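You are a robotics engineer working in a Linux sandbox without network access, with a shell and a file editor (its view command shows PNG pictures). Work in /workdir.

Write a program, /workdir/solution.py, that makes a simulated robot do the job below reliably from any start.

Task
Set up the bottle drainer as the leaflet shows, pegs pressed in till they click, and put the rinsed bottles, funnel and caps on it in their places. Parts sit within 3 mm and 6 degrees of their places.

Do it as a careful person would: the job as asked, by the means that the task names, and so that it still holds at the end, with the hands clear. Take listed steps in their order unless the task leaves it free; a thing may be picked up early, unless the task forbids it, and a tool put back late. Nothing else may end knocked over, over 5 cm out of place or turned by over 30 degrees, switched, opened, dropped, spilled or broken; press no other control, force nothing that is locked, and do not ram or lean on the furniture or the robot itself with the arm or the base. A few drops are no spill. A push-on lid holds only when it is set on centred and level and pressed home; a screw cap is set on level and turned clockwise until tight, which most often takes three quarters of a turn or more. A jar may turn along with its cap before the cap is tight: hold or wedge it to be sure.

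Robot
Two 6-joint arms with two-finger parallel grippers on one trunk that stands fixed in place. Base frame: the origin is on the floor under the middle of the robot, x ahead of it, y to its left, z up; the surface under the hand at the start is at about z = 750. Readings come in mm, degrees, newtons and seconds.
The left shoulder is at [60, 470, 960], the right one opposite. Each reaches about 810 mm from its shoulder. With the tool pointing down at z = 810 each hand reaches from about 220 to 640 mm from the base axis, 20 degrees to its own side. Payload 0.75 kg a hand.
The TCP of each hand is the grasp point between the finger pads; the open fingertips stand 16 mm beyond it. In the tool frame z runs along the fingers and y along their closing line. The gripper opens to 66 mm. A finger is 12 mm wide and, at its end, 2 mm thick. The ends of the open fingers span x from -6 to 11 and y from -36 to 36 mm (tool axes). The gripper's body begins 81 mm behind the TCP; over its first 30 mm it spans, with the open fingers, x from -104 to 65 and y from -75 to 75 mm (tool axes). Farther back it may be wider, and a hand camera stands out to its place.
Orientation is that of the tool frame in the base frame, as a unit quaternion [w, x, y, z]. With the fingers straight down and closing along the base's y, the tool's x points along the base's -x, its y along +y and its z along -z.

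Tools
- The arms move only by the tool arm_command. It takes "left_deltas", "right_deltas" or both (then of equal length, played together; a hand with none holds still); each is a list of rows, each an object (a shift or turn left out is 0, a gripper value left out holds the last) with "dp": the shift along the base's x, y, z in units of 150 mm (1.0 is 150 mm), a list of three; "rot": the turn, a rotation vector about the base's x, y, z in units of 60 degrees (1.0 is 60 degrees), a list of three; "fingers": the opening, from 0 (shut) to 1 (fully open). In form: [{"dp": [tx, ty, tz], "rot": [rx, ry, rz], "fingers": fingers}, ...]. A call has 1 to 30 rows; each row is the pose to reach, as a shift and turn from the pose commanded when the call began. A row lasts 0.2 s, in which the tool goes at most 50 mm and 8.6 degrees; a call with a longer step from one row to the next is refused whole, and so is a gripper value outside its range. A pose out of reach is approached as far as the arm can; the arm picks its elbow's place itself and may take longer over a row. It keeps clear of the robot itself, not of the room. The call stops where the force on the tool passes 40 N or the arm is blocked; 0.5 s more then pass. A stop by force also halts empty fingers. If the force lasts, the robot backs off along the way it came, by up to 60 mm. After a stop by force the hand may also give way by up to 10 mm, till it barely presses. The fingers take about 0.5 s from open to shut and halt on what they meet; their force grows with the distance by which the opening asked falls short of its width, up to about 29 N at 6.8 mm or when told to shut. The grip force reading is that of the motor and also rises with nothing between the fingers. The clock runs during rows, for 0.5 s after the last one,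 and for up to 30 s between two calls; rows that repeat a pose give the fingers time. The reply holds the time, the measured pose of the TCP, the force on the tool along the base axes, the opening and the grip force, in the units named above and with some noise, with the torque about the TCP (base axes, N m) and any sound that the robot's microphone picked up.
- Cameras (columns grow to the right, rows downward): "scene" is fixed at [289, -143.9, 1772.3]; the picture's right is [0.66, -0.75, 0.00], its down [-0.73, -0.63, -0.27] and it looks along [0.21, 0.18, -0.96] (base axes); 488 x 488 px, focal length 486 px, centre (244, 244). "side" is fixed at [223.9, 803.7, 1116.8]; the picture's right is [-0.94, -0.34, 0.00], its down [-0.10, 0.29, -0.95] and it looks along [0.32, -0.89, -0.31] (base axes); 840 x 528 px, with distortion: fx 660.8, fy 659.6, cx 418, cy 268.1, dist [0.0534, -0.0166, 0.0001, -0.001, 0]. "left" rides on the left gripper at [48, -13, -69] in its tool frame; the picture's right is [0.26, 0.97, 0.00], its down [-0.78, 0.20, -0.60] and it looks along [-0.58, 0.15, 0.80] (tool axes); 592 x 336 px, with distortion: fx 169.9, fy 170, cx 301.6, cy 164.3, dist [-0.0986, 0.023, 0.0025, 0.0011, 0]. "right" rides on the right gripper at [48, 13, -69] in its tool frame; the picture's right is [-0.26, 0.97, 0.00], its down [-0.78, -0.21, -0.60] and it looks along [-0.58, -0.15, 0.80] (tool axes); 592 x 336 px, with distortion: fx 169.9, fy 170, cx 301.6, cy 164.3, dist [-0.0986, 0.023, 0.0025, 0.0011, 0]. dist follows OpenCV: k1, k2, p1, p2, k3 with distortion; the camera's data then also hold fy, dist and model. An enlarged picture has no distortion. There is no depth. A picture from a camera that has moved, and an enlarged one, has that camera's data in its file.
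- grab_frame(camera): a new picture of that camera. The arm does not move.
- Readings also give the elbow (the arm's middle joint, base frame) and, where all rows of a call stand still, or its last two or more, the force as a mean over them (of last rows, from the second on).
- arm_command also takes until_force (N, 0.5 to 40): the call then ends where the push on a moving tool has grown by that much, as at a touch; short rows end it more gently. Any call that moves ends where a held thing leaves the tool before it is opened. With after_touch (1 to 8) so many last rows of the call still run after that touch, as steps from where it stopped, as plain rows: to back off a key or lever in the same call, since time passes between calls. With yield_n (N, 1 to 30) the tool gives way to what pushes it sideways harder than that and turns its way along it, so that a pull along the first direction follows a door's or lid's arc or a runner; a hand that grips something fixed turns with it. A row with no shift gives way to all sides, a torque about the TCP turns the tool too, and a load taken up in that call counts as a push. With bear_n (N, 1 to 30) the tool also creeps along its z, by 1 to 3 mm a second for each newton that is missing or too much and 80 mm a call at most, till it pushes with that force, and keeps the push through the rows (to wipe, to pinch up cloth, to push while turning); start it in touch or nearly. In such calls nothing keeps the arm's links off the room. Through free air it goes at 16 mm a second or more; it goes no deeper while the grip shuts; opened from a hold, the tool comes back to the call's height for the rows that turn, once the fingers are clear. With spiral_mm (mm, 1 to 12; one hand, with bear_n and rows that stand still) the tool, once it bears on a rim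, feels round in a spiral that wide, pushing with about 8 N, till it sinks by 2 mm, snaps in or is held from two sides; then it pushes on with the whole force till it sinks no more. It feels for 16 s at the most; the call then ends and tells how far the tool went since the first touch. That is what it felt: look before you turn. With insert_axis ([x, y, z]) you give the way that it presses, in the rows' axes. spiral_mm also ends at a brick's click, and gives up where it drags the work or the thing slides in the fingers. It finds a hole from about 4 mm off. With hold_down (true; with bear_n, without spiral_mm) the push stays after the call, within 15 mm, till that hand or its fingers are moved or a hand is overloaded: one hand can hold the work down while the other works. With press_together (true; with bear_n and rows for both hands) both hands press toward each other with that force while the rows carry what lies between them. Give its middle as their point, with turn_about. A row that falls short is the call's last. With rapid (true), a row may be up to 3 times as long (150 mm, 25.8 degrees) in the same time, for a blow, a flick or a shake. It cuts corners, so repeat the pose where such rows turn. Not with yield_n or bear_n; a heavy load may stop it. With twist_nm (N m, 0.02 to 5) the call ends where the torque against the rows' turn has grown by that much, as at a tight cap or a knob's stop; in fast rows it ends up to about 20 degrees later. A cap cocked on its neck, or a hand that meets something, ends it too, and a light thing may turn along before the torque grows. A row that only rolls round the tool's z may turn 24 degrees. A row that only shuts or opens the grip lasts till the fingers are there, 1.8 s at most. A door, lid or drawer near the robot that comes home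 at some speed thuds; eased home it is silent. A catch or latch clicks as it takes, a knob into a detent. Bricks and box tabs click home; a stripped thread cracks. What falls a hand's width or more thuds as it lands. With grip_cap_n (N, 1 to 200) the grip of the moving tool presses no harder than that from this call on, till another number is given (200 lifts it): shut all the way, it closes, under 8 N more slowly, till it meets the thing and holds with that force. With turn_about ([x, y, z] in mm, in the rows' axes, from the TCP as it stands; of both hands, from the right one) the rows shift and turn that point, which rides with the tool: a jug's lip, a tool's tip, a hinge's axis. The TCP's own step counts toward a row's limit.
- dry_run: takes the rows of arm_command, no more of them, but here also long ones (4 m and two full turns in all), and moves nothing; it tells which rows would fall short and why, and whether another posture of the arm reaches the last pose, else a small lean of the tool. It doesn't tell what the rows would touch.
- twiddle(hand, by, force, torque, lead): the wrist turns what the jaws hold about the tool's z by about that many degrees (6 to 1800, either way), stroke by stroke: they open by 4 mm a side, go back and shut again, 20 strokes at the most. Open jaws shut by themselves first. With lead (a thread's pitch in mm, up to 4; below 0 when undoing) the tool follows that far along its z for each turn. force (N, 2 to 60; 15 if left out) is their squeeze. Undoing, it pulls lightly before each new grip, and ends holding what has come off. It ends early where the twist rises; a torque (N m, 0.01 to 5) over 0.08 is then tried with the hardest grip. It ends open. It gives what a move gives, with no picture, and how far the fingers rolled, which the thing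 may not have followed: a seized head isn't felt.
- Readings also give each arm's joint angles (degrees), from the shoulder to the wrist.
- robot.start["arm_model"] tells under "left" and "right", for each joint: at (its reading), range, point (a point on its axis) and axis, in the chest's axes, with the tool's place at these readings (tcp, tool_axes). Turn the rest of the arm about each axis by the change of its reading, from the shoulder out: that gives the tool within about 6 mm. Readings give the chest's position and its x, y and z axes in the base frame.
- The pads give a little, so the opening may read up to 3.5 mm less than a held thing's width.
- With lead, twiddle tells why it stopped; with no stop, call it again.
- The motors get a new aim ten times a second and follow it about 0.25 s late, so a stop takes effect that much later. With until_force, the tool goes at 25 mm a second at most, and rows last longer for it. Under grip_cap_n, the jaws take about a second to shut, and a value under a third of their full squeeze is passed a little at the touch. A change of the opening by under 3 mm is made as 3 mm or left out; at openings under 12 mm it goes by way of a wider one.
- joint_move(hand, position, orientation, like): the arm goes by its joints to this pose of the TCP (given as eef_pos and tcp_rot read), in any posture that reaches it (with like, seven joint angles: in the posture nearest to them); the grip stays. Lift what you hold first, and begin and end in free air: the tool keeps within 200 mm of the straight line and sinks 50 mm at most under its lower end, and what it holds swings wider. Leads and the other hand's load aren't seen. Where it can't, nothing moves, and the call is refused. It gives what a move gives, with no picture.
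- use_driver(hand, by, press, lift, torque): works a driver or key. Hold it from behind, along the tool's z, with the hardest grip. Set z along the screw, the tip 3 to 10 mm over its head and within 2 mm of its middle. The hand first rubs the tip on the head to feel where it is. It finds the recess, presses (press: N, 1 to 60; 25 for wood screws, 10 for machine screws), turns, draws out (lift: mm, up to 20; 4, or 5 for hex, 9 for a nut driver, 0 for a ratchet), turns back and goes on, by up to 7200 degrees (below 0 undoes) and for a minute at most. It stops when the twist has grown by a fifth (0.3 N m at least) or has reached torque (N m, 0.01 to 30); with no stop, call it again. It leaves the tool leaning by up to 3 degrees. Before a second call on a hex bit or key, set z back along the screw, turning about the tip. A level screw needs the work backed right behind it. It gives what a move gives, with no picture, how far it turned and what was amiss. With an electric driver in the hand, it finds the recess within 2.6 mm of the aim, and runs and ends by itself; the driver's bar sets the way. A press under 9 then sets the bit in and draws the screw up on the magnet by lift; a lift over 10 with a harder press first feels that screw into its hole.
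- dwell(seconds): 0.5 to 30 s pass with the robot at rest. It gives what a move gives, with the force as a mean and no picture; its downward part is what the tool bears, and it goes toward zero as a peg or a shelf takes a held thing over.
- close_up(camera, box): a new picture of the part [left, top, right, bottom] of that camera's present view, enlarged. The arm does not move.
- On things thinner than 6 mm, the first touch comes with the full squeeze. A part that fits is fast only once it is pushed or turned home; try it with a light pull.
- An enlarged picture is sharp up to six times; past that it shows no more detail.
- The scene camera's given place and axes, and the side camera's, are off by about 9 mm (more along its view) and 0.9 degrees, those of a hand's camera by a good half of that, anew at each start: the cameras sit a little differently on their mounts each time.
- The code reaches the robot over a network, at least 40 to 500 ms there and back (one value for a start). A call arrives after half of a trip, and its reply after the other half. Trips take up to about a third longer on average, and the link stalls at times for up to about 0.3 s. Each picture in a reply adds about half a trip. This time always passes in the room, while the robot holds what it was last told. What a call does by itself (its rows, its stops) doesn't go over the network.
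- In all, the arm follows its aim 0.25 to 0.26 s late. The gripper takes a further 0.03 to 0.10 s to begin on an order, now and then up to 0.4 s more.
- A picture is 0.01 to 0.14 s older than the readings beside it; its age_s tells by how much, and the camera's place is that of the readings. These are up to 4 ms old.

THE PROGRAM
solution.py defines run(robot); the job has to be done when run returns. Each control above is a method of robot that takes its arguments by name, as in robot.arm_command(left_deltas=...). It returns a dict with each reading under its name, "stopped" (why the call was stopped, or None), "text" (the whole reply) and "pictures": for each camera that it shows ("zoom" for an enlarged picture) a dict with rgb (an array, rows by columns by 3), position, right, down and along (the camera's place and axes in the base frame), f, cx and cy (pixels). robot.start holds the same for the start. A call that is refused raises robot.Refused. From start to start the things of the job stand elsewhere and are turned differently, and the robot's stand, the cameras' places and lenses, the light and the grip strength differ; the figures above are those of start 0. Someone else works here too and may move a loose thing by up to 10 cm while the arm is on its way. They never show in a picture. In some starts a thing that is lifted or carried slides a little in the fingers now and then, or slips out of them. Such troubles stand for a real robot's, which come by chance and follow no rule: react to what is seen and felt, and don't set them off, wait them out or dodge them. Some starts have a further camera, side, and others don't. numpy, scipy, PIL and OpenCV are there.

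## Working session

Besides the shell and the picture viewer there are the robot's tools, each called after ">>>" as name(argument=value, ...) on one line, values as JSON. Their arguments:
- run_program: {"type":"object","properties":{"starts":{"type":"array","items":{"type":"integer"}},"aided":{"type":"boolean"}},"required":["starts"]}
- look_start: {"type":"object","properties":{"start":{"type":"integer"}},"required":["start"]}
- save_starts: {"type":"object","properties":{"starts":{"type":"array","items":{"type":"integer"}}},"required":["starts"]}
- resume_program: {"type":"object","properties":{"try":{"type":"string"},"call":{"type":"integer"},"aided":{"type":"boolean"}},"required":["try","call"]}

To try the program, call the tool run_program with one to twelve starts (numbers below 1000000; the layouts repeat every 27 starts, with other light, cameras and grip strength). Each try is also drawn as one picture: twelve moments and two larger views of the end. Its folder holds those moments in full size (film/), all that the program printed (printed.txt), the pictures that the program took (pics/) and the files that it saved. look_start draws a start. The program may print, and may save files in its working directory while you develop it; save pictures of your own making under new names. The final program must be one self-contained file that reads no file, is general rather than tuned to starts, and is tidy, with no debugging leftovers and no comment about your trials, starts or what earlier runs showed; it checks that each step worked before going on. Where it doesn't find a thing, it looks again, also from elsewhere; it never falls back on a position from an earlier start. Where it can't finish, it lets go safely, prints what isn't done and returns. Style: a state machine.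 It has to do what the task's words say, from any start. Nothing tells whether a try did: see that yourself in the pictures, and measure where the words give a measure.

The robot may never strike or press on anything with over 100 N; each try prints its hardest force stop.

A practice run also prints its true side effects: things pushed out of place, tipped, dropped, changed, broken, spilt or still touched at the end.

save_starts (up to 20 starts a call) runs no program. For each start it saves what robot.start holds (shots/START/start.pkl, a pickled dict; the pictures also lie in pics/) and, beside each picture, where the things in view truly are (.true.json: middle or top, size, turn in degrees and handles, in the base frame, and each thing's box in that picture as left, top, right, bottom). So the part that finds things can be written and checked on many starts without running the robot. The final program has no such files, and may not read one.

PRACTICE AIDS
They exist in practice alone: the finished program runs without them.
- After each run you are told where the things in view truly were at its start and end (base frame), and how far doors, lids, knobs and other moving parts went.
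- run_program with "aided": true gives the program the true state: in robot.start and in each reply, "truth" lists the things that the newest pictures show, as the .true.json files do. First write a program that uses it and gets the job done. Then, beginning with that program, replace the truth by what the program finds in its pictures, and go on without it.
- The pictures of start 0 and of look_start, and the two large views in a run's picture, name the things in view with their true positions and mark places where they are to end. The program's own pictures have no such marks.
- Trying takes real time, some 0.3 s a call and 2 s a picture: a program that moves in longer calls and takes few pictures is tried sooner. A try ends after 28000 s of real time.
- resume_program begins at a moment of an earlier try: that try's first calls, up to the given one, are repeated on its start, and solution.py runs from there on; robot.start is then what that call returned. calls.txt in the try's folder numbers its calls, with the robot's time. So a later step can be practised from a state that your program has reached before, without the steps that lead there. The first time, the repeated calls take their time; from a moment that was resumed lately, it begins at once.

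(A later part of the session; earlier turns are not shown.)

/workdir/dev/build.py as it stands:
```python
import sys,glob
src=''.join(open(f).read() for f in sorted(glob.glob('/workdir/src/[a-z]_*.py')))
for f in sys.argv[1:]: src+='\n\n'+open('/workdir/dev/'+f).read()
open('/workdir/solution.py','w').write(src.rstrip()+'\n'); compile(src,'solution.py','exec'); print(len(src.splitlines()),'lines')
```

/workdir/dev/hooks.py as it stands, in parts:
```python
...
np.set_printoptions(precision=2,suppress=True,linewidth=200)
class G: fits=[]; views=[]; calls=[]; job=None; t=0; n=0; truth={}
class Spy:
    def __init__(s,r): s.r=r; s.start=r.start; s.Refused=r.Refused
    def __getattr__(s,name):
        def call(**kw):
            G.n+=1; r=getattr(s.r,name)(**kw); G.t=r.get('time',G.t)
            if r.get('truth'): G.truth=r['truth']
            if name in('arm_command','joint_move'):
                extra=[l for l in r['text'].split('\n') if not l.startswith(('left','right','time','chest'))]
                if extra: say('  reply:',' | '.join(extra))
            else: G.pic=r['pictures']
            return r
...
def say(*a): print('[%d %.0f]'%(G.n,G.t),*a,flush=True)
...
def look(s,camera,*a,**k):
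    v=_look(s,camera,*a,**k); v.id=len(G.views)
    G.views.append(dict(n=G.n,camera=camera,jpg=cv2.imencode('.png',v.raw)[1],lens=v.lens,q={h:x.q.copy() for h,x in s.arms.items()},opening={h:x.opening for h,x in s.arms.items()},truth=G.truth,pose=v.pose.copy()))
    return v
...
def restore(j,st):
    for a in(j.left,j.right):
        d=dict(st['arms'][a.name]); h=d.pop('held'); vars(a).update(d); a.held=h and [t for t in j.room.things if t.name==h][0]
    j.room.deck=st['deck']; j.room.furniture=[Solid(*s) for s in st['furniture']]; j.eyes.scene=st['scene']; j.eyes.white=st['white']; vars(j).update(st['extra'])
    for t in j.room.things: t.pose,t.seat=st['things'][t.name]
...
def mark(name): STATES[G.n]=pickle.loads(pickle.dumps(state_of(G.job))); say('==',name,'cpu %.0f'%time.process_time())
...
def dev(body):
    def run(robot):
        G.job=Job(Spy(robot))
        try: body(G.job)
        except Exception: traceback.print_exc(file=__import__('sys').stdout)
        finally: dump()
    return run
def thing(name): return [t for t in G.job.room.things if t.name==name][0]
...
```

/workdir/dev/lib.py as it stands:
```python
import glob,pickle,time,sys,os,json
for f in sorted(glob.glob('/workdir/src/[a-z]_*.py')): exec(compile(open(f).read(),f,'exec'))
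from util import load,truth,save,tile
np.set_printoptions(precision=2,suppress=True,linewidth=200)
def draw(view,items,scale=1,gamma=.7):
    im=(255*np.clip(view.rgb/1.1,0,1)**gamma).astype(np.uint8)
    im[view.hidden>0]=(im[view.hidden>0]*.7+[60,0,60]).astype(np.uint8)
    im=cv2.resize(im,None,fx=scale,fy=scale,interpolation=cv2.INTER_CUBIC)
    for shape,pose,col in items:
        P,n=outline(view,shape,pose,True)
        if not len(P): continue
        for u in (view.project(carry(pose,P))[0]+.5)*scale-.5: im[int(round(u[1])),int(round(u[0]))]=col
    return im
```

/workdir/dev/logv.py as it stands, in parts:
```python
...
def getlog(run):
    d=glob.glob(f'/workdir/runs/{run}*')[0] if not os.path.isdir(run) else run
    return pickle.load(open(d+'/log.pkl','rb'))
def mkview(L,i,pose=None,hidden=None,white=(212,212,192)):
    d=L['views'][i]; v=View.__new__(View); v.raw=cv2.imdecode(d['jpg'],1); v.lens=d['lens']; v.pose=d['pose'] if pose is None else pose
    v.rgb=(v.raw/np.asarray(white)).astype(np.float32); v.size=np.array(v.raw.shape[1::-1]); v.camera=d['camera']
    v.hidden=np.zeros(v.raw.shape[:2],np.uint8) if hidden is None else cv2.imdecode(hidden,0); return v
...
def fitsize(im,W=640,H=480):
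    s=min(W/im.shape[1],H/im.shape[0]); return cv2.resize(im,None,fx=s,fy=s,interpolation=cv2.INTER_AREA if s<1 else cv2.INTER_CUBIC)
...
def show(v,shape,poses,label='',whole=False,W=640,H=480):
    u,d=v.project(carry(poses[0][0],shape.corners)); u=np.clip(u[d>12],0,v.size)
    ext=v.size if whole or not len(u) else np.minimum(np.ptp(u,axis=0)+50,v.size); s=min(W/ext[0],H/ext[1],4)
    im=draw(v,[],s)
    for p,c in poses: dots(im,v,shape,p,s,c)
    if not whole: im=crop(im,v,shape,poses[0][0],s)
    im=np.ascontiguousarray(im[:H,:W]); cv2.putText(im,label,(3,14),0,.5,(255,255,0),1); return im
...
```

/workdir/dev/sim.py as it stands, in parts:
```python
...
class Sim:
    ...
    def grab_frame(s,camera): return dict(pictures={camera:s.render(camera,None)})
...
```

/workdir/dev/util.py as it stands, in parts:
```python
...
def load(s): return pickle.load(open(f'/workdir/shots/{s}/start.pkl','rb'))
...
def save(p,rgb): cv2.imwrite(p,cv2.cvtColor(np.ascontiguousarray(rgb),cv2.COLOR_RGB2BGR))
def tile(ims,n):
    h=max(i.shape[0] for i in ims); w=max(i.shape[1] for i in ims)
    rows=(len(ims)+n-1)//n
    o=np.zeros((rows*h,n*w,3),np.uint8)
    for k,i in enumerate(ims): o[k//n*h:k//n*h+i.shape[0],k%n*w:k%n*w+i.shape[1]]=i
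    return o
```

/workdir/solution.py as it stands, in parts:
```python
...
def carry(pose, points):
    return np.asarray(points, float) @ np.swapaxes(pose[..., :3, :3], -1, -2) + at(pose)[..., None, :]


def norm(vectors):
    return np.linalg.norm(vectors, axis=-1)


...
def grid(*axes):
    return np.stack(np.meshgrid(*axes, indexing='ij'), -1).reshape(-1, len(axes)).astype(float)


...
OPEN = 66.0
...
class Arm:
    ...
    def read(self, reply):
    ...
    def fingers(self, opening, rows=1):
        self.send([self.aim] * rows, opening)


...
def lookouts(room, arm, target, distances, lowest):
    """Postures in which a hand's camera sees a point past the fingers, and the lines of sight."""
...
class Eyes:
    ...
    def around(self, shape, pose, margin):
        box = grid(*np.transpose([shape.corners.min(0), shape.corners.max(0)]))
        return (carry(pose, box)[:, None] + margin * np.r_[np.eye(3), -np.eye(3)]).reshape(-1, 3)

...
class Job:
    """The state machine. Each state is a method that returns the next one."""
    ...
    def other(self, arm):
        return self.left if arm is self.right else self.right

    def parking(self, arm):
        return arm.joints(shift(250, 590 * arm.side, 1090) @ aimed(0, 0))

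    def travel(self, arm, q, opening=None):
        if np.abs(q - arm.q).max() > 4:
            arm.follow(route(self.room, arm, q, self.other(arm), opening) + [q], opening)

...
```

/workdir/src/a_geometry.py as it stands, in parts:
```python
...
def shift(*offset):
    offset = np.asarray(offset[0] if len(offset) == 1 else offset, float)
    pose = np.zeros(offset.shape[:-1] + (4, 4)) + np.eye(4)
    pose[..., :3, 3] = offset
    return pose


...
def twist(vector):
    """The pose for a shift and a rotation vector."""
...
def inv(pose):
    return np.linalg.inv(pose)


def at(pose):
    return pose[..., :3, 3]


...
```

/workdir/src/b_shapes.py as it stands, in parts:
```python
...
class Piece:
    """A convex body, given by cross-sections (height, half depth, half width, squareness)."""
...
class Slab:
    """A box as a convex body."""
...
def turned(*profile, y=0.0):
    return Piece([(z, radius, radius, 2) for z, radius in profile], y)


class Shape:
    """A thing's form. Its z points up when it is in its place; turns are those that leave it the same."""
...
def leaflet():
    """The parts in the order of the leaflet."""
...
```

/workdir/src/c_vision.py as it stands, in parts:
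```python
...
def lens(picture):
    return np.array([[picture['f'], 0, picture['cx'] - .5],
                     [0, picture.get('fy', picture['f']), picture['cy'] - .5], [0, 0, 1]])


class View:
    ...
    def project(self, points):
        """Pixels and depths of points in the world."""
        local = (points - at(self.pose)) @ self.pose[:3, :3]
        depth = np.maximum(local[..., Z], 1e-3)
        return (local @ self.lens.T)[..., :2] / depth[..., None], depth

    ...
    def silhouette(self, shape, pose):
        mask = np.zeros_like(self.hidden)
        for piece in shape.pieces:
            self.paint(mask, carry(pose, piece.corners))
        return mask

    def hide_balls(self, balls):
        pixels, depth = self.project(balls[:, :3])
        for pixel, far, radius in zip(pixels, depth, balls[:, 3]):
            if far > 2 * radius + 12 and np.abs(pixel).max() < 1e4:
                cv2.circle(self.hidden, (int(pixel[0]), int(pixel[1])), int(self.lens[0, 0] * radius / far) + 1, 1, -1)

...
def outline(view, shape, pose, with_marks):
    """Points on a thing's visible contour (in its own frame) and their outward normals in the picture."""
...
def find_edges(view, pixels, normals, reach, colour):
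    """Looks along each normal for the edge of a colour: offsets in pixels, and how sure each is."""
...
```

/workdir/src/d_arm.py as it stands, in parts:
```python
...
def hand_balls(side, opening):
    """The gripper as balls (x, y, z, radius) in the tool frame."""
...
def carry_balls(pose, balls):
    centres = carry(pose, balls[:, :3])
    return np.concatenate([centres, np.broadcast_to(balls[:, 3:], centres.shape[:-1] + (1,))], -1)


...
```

View /workdir/v/log.png

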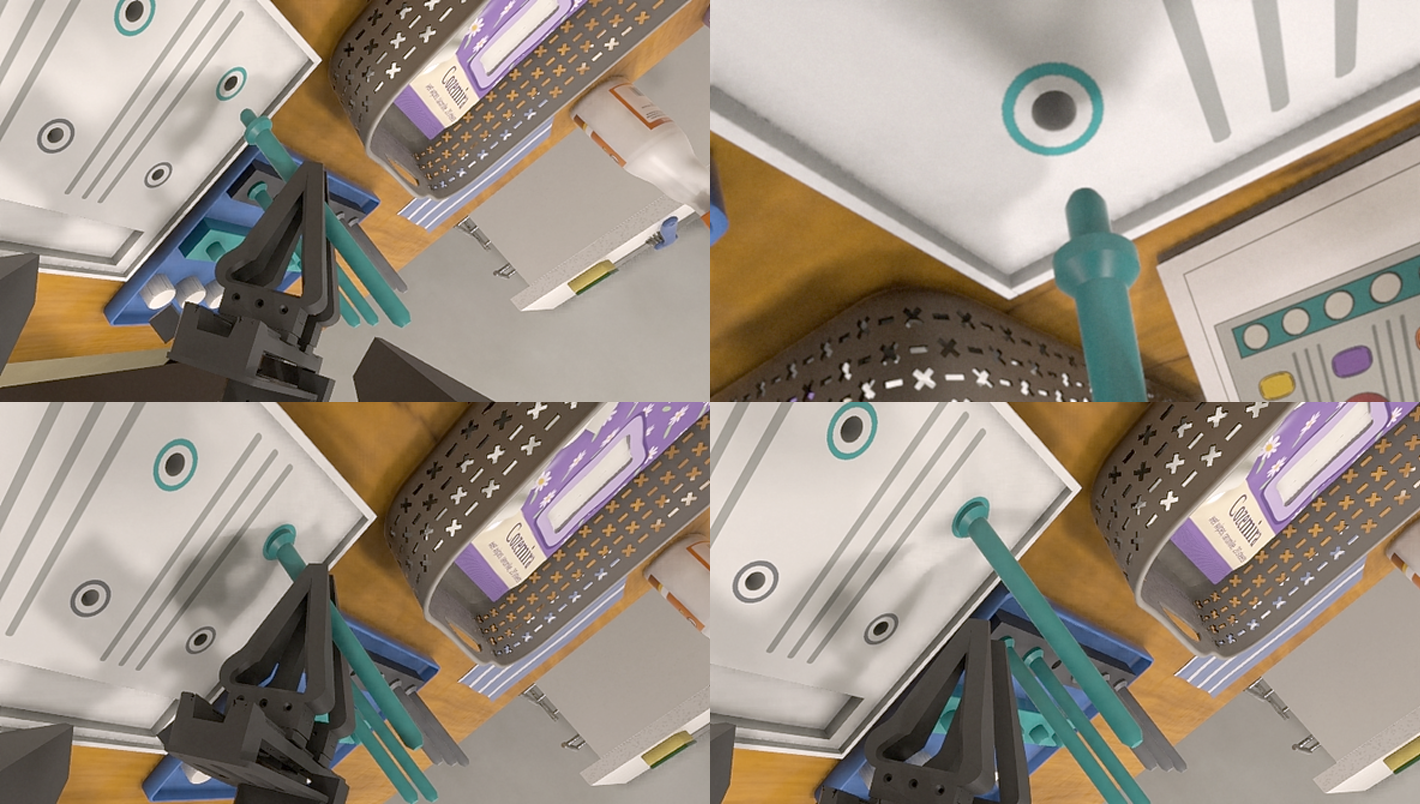

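```bash
cd /workdir; sed -n '1,4p;44,50p' runs/014_start13/calls.txt | cut -c1-200
python - <<'EOF'
import re
p='/workdir/dev/build.py'
open(p,'w').write('''"""python build.py [dev files...] [@RUN:CALL]  -> solution.py"""
import sys,glob,pickle,base64,zlib
src=''.join(open(f).read() for f in sorted(glob.glob('/workdir/src/[a-z]_*.py')))
for f in sys.argv[1:]:
    if f[0]=='@':
        run,call=f[1:].split(':'); L=pickle.load(open(glob.glob(f'/workdir/runs/{run}*')[0]+'/log.pkl','rb'))
        src+=f'\\nG.resume=({int(call)},pickle.loads(__import__("zlib").decompress(__import__("base64").b64decode({base64.b64encode(zlib.compress(pickle.dumps(L["states"][int(call)])))!r}))))\\n'
    else: src+='\\n\\n'+open('/workdir/dev/'+f).read()
open('/workdir/solution.py','w').write(src.rstrip()+'\\n'); compile(src,'solution.py','exec'); print(len(src.splitlines()),'lines')
''')
p='/workdir/dev/hooks.py'; s=open(p).read()
s=s.replace("truth={}\n","truth={}; resume=None\n",1)
s=s.replace("""        G.job=Job(Spy(robot))
""","""        spy=Spy(robot)
        if G.resume:
            G.n=G.resume[0]; spy.start=dict(spy.dwell(seconds=.5)); spy.start['pictures']={c:spy.grab_frame(camera=c)['pictures'][c] for c in('scene','left','right')}
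        G.job=Job(spy)
        if G.resume: restore(G.job,G.resume[1])
""")
s=s.replace("else: G.pic=r['pictures']","else: G.pic=r.get('pictures')")
open(p,'w').write(s)
EOF
cat > dev/exp5.py <<'EOF'
def body(j):
    for arm,names in((j.left,['funnel','pink bottle','orange bottle']),(j.right,['cap rail','cap 2','middle short peg','trough'])):
        j.travel(j.other(arm),j.parking(j.other(arm)))
        for name in names:
            if name=='trough': c=carry(j.room.deck,[[-70,0,0]])[0]; pts=carry(j.room.deck,grid([-100,-50],[-125,125],[0]))
            else:
                t=thing(name); c=carry(t.pose,[t.shape.middle])[0]; pts=j.eyes.around(t.shape,t.pose,6)
            q,sight=lookouts(j.room,arm,c,(160,200,250,300),12)
            chosen=[int(np.argmin(sight[:,Z]))]
            for k in range(3):
                d=np.min([norm(sight-sight[i]) for i in chosen],0)-np.abs(q-q[chosen[-1]]).max(1)/600; chosen.append(int(d.argmax()))
            for i in chosen:
                try: j.travel(arm,q[i]); arm.fingers(OPEN,2)
                except Trouble as e: say(e); continue
                v=j.eyes.look(arm.name,pts); say(name,v.id,sight[i])
    mark('end')
run=dev(body)
EOF
python dev/build.py hooks.py exp5.py @014_start13:46
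```

```text
1 2.4 s joint_move
2 4.6 s joint_move
3 4.7 s close_up
4 4.9 s close_up
44 78.0 s arm_command
45 79.0 s arm_command
46 79.1 s close_up
47 86.7 s arm_command
48 86.7 s close_up
49 89.2 s arm_command
50 91.5 s arm_command
1223 lines
```

>>> resume_program(try="014_start13", call=46, aided=true)

```text
start 13: the program ran to its end; ended at 259 s after 96 calls; force stops 0; side effects: none; picture: runs/015_start13/film.png
truly, at the start (base frame, mm): bottle drainer middle [427.0, -9.0, 762.0], turned -93.0 degrees; cap rail middle [366.0, -294.0, 768.0], turned -90.0 degrees; rinsed pink bottle middle [462.0, 368.0, 771.0], turned -93.0 degrees; rinsed cap middle [300.0, -198.0, 763.0], turned -90.0 degrees; rinsed green bottle middle [458.0, 293.0, 771.0], turned -93.0 degrees; rinsed cap middle [300.0, -246.0, 763.0], turned -90.0 degrees; rinsed orange bottle middle [303.0, 301.0, 769.0], turned -93.0 degrees; rinsed cap middle [300.0, -294.0, 763.0], turned -90.0 degrees; rinsed purple bottle middle [300.0, 226.0, 769.0], turned -93.0 degrees; rinsed cap middle [300.0, -342.0, 763.0], turned -90.0 degrees; rinsed yellow bottle middle [307.0, 376.0, 769.0], turned -93.0 degrees; rinsed cap middle [300.0, -390.0, 763.0], turned -90.0 degrees; small funnel middle [462.0, 219.0, 787.0], turned -93.0 degrees; long peg middle [428.0, -194.0, 830.0], turned -90.0 degrees; long peg middle [428.0, -234.0, 830.0], turned -90.0 degrees; long peg middle [428.0, -274.0, 830.0], turned -90.0 degrees
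truly, at the end (base frame, mm): bottle drainer middle [427.0, -9.0, 762.0], turned -93.0 degrees; cap rail middle [366.0, -294.0, 768.0], turned -90.0 degrees; rinsed pink bottle middle [462.0, 368.0, 771.0], turned -93.0 degrees; rinsed cap middle [300.0, -198.0, 763.0], turned -90.0 degrees; rinsed green bottle middle [458.0, 293.0, 771.0], turned -93.0 degrees; rinsed cap middle [300.0, -246.0, 763.0], turned -90.0 degrees; rinsed orange bottle middle [303.0, 301.0, 769.0], turned -93.0 degrees; rinsed cap middle [300.0, -294.0, 763.0], turned -90.0 degrees; rinsed purple bottle middle [300.0, 226.0, 769.0], turned -93.0 degrees; rinsed cap middle [300.0, -342.0, 763.0], turned -90.0 degrees; rinsed yellow bottle middle [307.0, 376.0, 769.0], turned -93.0 degrees; rinsed cap middle [300.0, -390.0, 763.0], turned -90.0 degrees; small funnel middle [462.0, 219.0, 787.0], turned -93.0 degrees; long peg middle [428.0, -194.0, 830.0], turned -90.0 degrees; long peg middle [428.0, -234.0, 830.0], turned -90.0 degrees; long peg middle [428.0, -274.0, 830.0], turned -90.0 degrees
[54 89] funnel 0 [-0.06 -0.1  -0.99]
[57 94] funnel 1 [ 0.47  0.81 -0.36]
[60 99] funnel 2 [ 0.84 -0.39 -0.38]
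[64 108] funnel 3 [-0.31 -0.91 -0.26]
[67 114] pink bottle 4 [-0.09 -0.07 -0.99]
[70 118] pink bottle 5 [ 0.53  0.76 -0.38]
[74 127] pink bottle 6 [ 0.02 -0.97 -0.26]
[77 130] pink bottle 7 [-0.75 -0.14 -0.65]
[80 136] orange bottle 8 [-0.11 -0.   -0.99]
[83 140] orange bottle 9 [ 0.28  0.86 -0.43]
[87 149] orange bottle 10 [-0.28 -0.86 -0.43]
[90 152] orange bottle 11 [-0.88 -0.18 -0.43]
[94 164] cap rail 12 [ 0.09 -0.07 -0.99]
[97 170] cap rail 13 [-0.47  0.81 -0.36]
[100 175] cap rail 14 [ 0.56  0.71 -0.43]
[104 185] cap rail 15 [ 0.03 -0.9  -0.43]
[107 190] cap 2 16 [ 0.02 -0.11 -0.99]
[110 196] cap 2 17 [-0.4   0.84 -0.38]
[113 203] cap 2 18 [-0.21 -0.77 -0.61]
[116 207] cap 2 19 [ 0.66 -0.38 -0.65]
[120 217] middle short peg 20 [-0.11 -0.   -0.99]
[123 223] middle short peg 21 [ 0.61 -0.75 -0.26]
[127 233] middle short peg 22 [ 0.61  0.75 -0.26]
[130 237] middle short peg 23 [-0.47  0.81 -0.36]
[133 244] trough 24 [ 0.1  -0.04 -0.99]
[136 247] trough 25 [-0.62  0.52 -0.59]
[139 252] trough 26 [ 0.28  0.86 -0.43]
[142 259] trough 27 [ 0.79  0.07 -0.61]
[142 259] == end cpu 6
```

```bash
cd /workdir/dev; python - <<'EOF'
from logv import *
L=getlog('015_start13')
ims=[fitsize(draw(mkview(L,i),[]),490,280) for i in range(12)]
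save('/workdir/v/log.png',tile(ims,4))
ims=[fitsize(draw(mkview(L,i),[]),490,280) for i in range(12,28)]
save('/workdir/v/log2.png',tile(ims,4))
EOF
```

```text
(no output)
```

View /workdir/v/log.png

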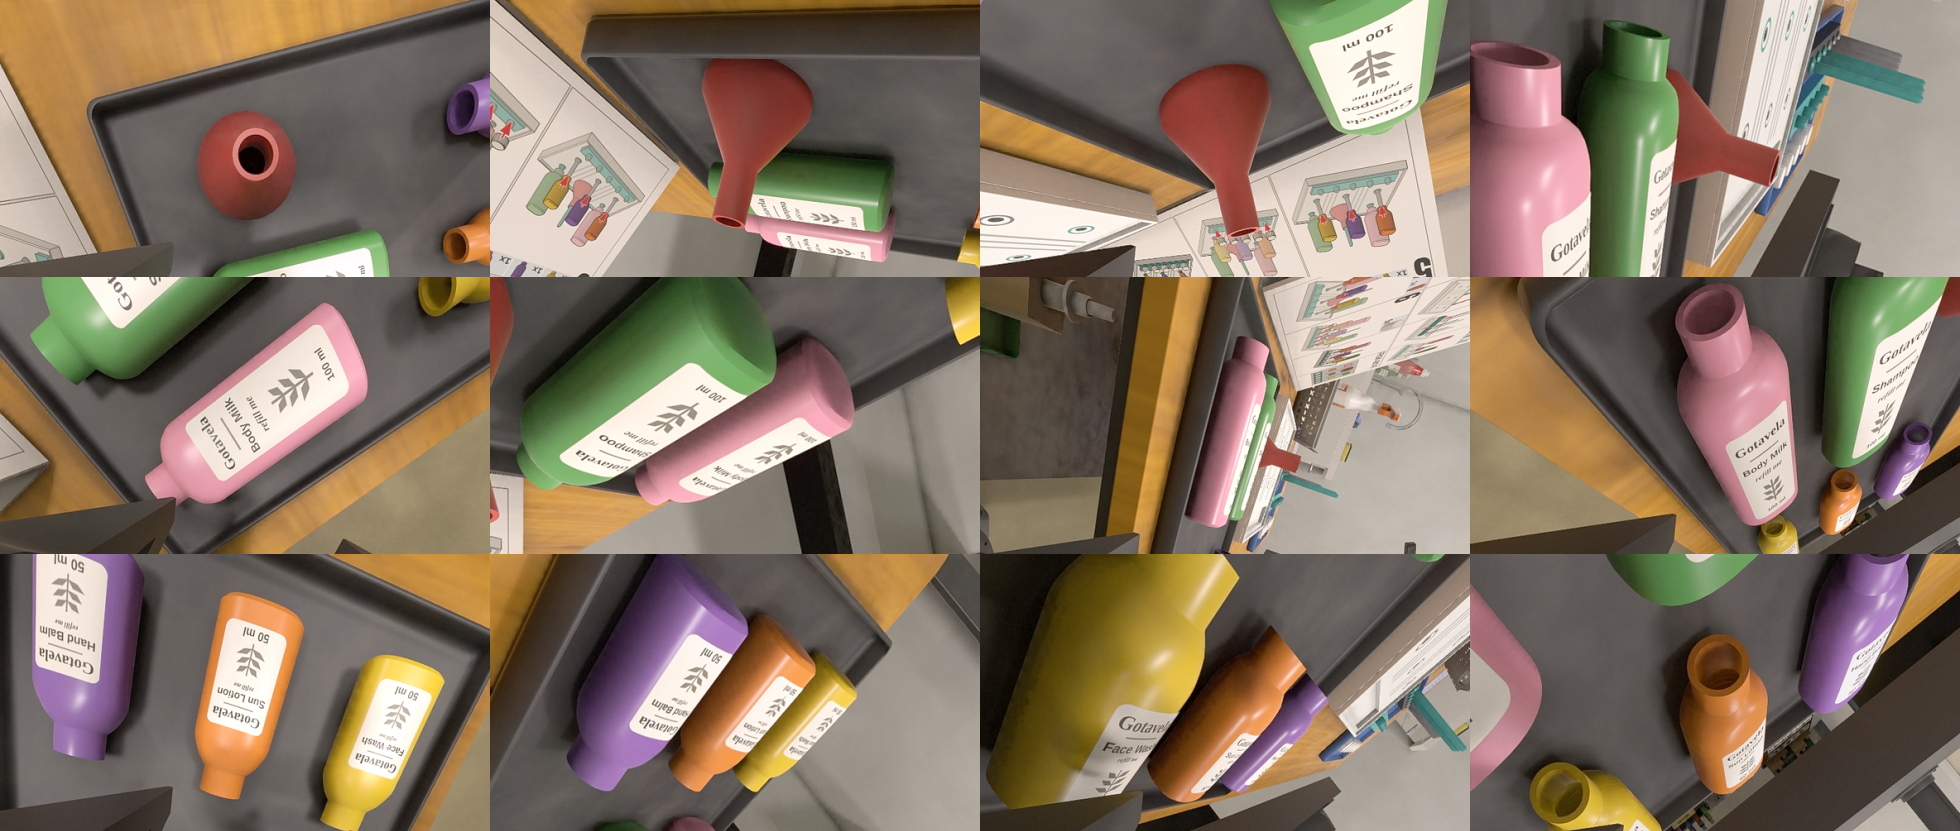

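View /workdir/v/log2.png

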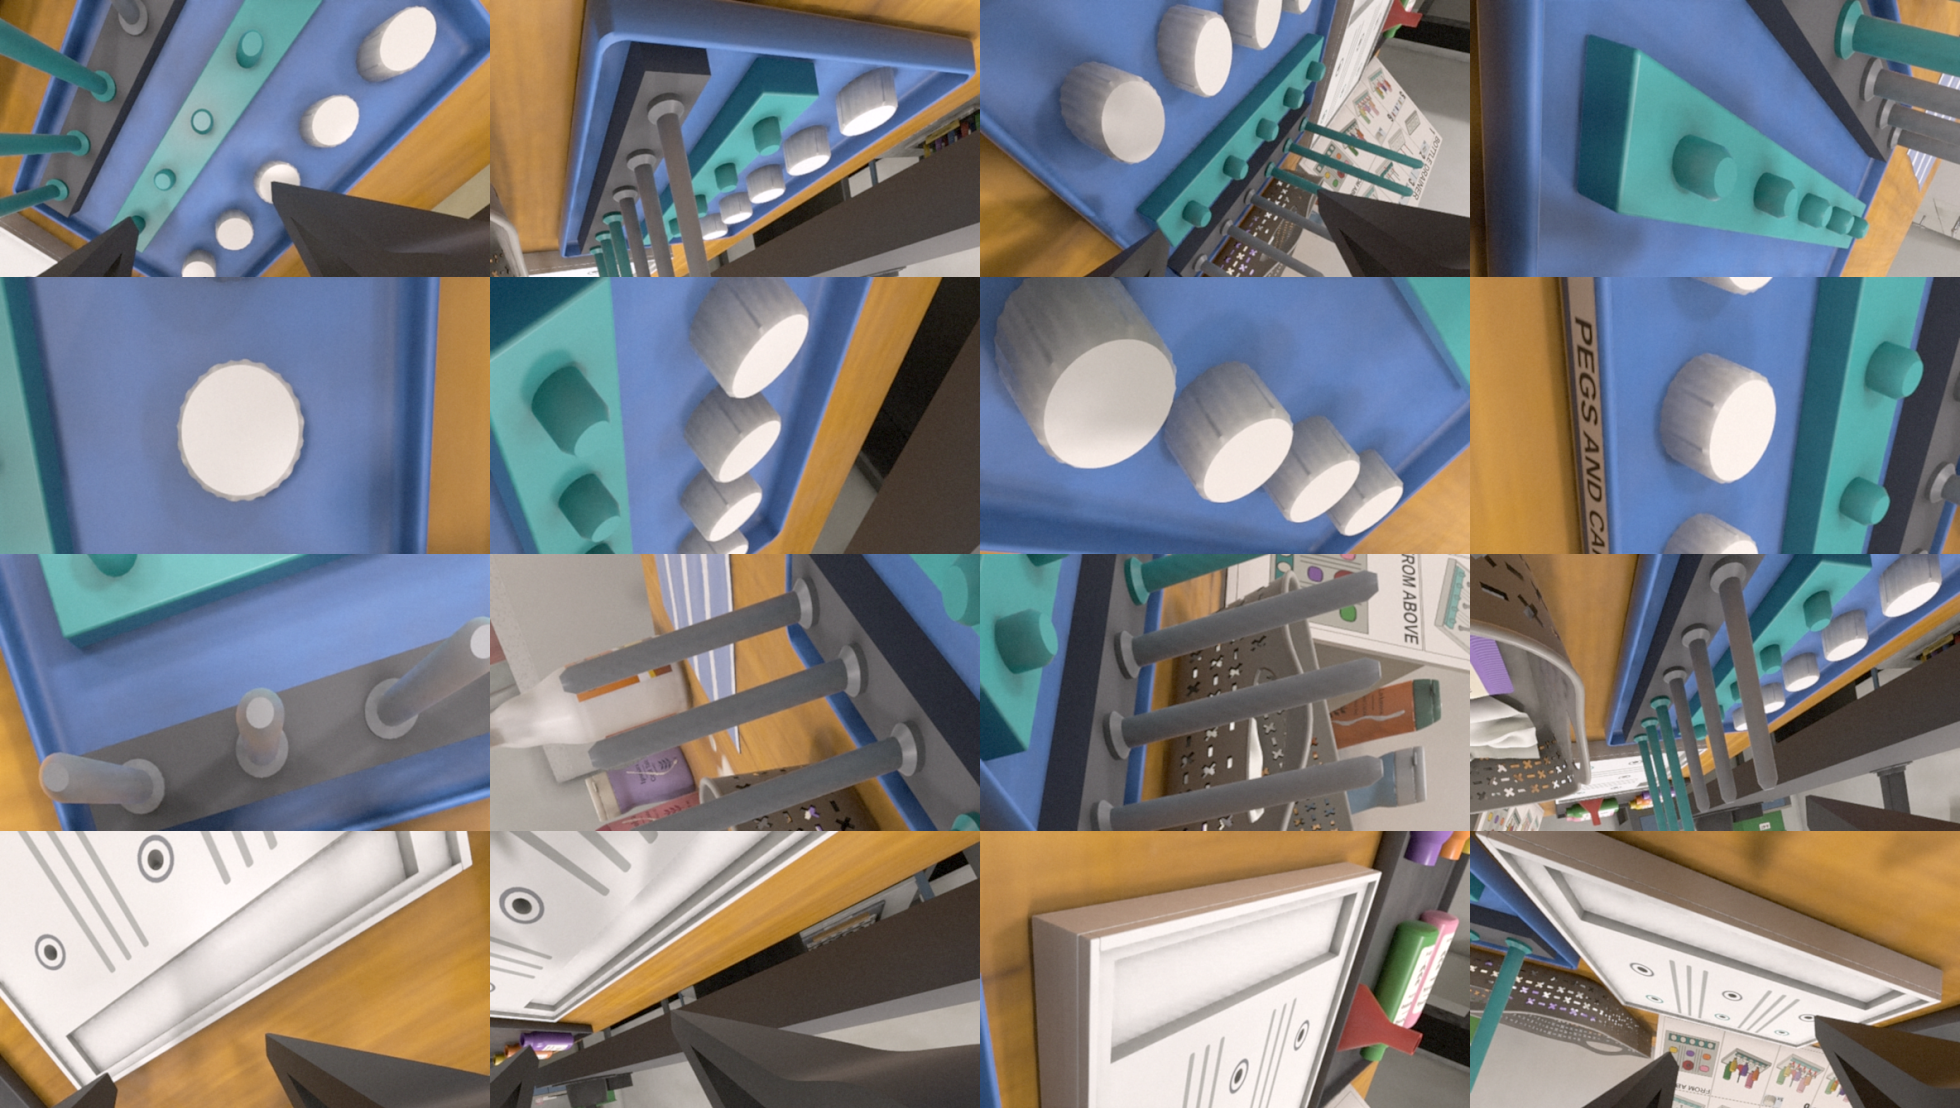

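```bash
cd /workdir/dev; cat > shapefit.py <<'EOF'
from logv import *
def sdist(view,shape,pose,pix):
    out=np.full(len(pix),1e9)
    for pc in shape.pieces:
        u,d=view.project(carry(pose,pc.corners)); u=u[d>12]
        h=u[cv2.convexHull(u.astype(np.float32),returnPoints=False)[:,0]]; e=np.roll(h,-1,0)-h; ok=norm(e)>1e-6; h,e=h[ok],e[ok]; n=e[:,::-1]*[1,-1]/norm(e)[:,None]
        if ((h.mean(0)-h)*n).sum(1).mean()>0: n=-n
        out=np.minimum(out,((pix[:,None]-h)*n).sum(-1).max(1))
    return out
def shapefit(obs,make,p0,sp,names,pose_spread=(3,3,.5,.2,.2,2),view_spread=(1,1,1,.25,.25,.25),rounds=(5,3,2,1.5,1.2,1.2)):
    """obs: list of (view, colour, pose, key); poses with the same key are shared"""
    keys=sorted({o[3] for o in obs}); n=len(p0); p0=np.array(p0,float); sp=np.array(sp,float)
    x=np.zeros(n+6*len(keys)+6*len(obs))
    def unpack(x):
        sh=make(*(p0+x[:n]*sp)); P=[]
        for i,(v,c,pose,key) in enumerate(obs):
            k=n+6*keys.index(key); ab=shift(carry(pose,[[0,0,sh0.middle[Z]]])[0]); m=n+6*len(keys)+6*i
            P.append(v.pose@twist(x[m:m+6]*view_spread)@inv(v.pose)@ab@twist(x[k:k+6]*pose_spread)@inv(ab)@pose)
        return sh,P
    sh0=make(*p0)
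    for reach in rounds:
        sh,P=unpack(x); E=[]
        for (v,c,_,_),pose in zip(obs,P):
            pts,nr=outline(v,sh,pose,False); u,d=v.project(carry(pose,pts)); off,sure=find_edges(v,u,nr,reach*v.lens[0,0]/d,c); ok=sure>.2
            E.append(((u+off[:,None]*nr)[ok],d[ok]/v.lens[0,0]))
        def res(x):
            sh,P=unpack(x); r=np.concatenate([sdist(o[0],sh,p,e[0])*e[1] for o,p,e in zip(obs,P,E)])/(reach/4)
            return np.r_[x,np.sign(r)*np.sqrt(np.log1p(r*r))]
        r=least_squares(res,x,diff_step=None,x_scale=1,max_nfev=5,jac=lambda x:(lambda r0:np.array([(res(x+.01*e)-r0)/.01 for e in np.eye(len(x))]).T)(res(x))); x=r.x
    sh,P=unpack(x); sd=np.sqrt(np.diag(inv(r.jac.T@r.jac)))[:n]*sp
    print(' '.join(f'{a}={b:.1f}±{c:.1f}' for a,b,c in zip(names.split(),p0+x[:n]*sp,sd)),'| rms',np.median(np.abs(r.fun[len(x):]))*reach/4)
    print(' pose',[x[n+6*k:n+6*k+6]*pose_spread for k in range(len(keys))]); print(' views',np.abs(x[n+6*len(keys):].reshape(-1,6)*view_spread).max(0))
    return sh,P
def prep(L,i,st,name=None):
    d=L['views'][i]; v=mkview(L,i,white=st['white'][d['camera']]); side=1 if d['camera']=='left' else -1
    tool=v.pose@inv(st['arms'][d['camera']]['mount']@twist(st['arms'][d['camera']]['errors'][6:12])); v.hide_balls(carry_balls(tool,hand_balls(side,66))+[0,0,0,1.5])
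    if name:
        T={t.name:t for t in leaflet()}; me=carry(st['things'][name][0],[T[name].shape.middle])[0]
        for k,t in T.items():
            p=st['things'][k][0]
            if k!=name and p is not None and norm(carry(p,[t.shape.middle])[0]-at(v.pose))<norm(me-at(v.pose)): v.hidden|=cv2.dilate(v.silhouette(t.shape,p),np.ones((9,9)))
    return v
EOF
cat > sf1.py <<'EOF'
from shapefit import *
L=getlog('015_start13'); st=list(L['states'].values())[-1]; P=lambda n: st['things'][n][0]; ims=[]
def go(name,ids,colour,make,p0,sp,names,**k):
    obs=[(prep(L,i,st,name),colour,P(name),0) for i in ids]; sh,Q=shapefit(obs,make,p0,sp,names,**k)
    for o,q in zip(obs,Q): ims.append(show(o[0],sh,[(q,(255,255,0))],name,False,480,330))
w=sys.argv[1]
if 'f' in w: go('funnel',[0,1,2],'red',lambda r0,h0,r1,h1,r2,h2,r3,top:Shape('funnel',[turned((0,r0),(h0,r1),(h1,r1),(h2,r2)),turned((h2-1,r2),(top,r3))],24,18),[27,2,28.5,5,9,38,9,66],[2,1,2,2,2,4,2,1],'r0 h0 r1 h1 r2 h2 r3 top')
def bot(L_,a,b,rn,hn,h1,a1,b1,h2,pw,c):
    return Shape('bottle',[turned((0,rn),(hn+1,rn)),Piece([(hn,rn,rn,2),(h1,a1,b1,(2+pw)/2),(h2,a,b,pw),(L_-c,a,b,pw),(L_,a-c,b-c,pw)])],2,2*b)
if 'b' in w:
    go('pink bottle',[4,5,6,7],'pink',bot,[121,17,24,12.5,16,20,15.5,19,28,2.6,3],[1,1,1,1,3,3,2,2,4,.5,1],'L a b rn hn h1 a1 b1 h2 pw c')
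    go('orange bottle',[8,9,10,11],'orange',bot,[85,15.5,20,12.5,14,18,14,16,26,2.6,3],[1,1,1,1,3,3,2,2,4,.5,1],'L a b rn hn h1 a1 b1 h2 pw c')
if 'r' in w:
    go('cap rail',[12,13,14,15],'teal',lambda a,b,h,r,top,pitch:Shape('rail',[Slab(a,b,0,h)]+[turned((h-1,r),(top-3,r),(top,r-1.5),y=pitch*k) for k in range(-2,3)],2,14),[17,110,14,7,29,46],[2,2,4,1,2,3],'a b h r top pitch',rounds=(6,6,4,3,2,1.5,1.2))
if 'c' in w:
    n=min([f'cap {k}' for k in range(1,6)],key=lambda n:abs(P(n)[1,3]+292))
    go('cap 2',[16,17,18,19],'white',lambda r,h,c:Shape('cap',[turned((0,r),(h-c,r),(h,r-c))],24,30),[15,18,1],[1,1,1],'r h c')
if 'p' in w:
    go('middle short peg',[20,21,22,23],'grey',lambda r,top,c,rt,rc,h1,h2:Shape('peg',[turned((0,rc),(h1,rc),(h2,r)),turned((h2-1,r),(top-c,r),(top,rt))],24,10),[5,98,4,3,8,2,6],[.5,3,2,1,1,1,1],'r top c rt rc h1 h2')
save('/workdir/v/log.png',tile(ims,4))
EOF
time python sf1.py fbrcp
```

```text
r0=28.5±0.1 h0=2.0±1.0 r1=28.5±0.1 h1=6.2±0.2 r2=9.0±0.1 h2=38.2±0.2 r3=8.8±0.1 top=66.5±0.2 | rms 0.051496400645222186
 pose [array([-0.11,  0.61, -0.24,  0.06,  0.02,  0.25])]
 views [0.68 0.48 0.54 0.22 0.14 0.15]
L=121.1±0.3 a=17.3±0.1 b=24.1±0.1 rn=11.5±0.1 hn=12.5±0.2 h1=18.8±0.3 a1=16.3±0.2 b1=20.5±0.2 h2=26.9±0.3 pw=2.6±0.0 c=2.1±0.2 | rms 0.05962244763546623
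 pose [array([-0.17,  0.82, -0.56,  0.28, -0.03,  0.01])]
 views [0.42 0.95 0.85 0.18 0.33 0.24]
L=85.2±0.2 a=15.8±0.2 b=20.1±0.1 rn=11.5±0.1 hn=12.3±0.2 h1=18.6±0.5 a1=14.7±0.2 b1=16.5±0.3 h2=27.1±0.3 pw=2.5±0.1 c=2.2±0.2 | rms 0.06550881364044026
 pose [array([ 0.38, -0.66, -0.1 ,  0.19,  0.21,  0.01])]
 views [0.23 0.31 0.76 0.1  0.12 0.2 ]
a=16.7±0.1 b=110.5±0.5 h=17.8±0.7 r=6.9±0.1 top=30.9±0.7 pitch=44.5±0.2 | rms 0.0763357791293014
 pose [array([ 2.15,  4.  ,  0.01, -0.21, -0.01,  0.1 ])]
 views [1.   1.7  2.23 0.13 0.18 0.23]
r=14.7±0.1 h=18.6±0.7 c=1.6±0.2 | rms 0.06896022386748536
 pose [array([ 1.04,  1.01,  0.15, -0.02, -0.  , -0.39])]
 views [0.34 0.56 0.42 0.1  0.08 0.05]
r=4.8±0.0 top=94.8±0.3 c=5.5±1.3 rt=4.1±0.3 rc=8.1±0.1 h1=0.2±0.2 h2=4.5±0.5 | rms 0.1291152280643754
 pose [array([ 4.53,  1.14,  0.88, -0.12, -0.03,  0.28])]
 views [1.84 2.57 1.16 0.39 0.33 0.25]
real	0m17.928s
user	0m27.282s
sys	0m0.076s
```

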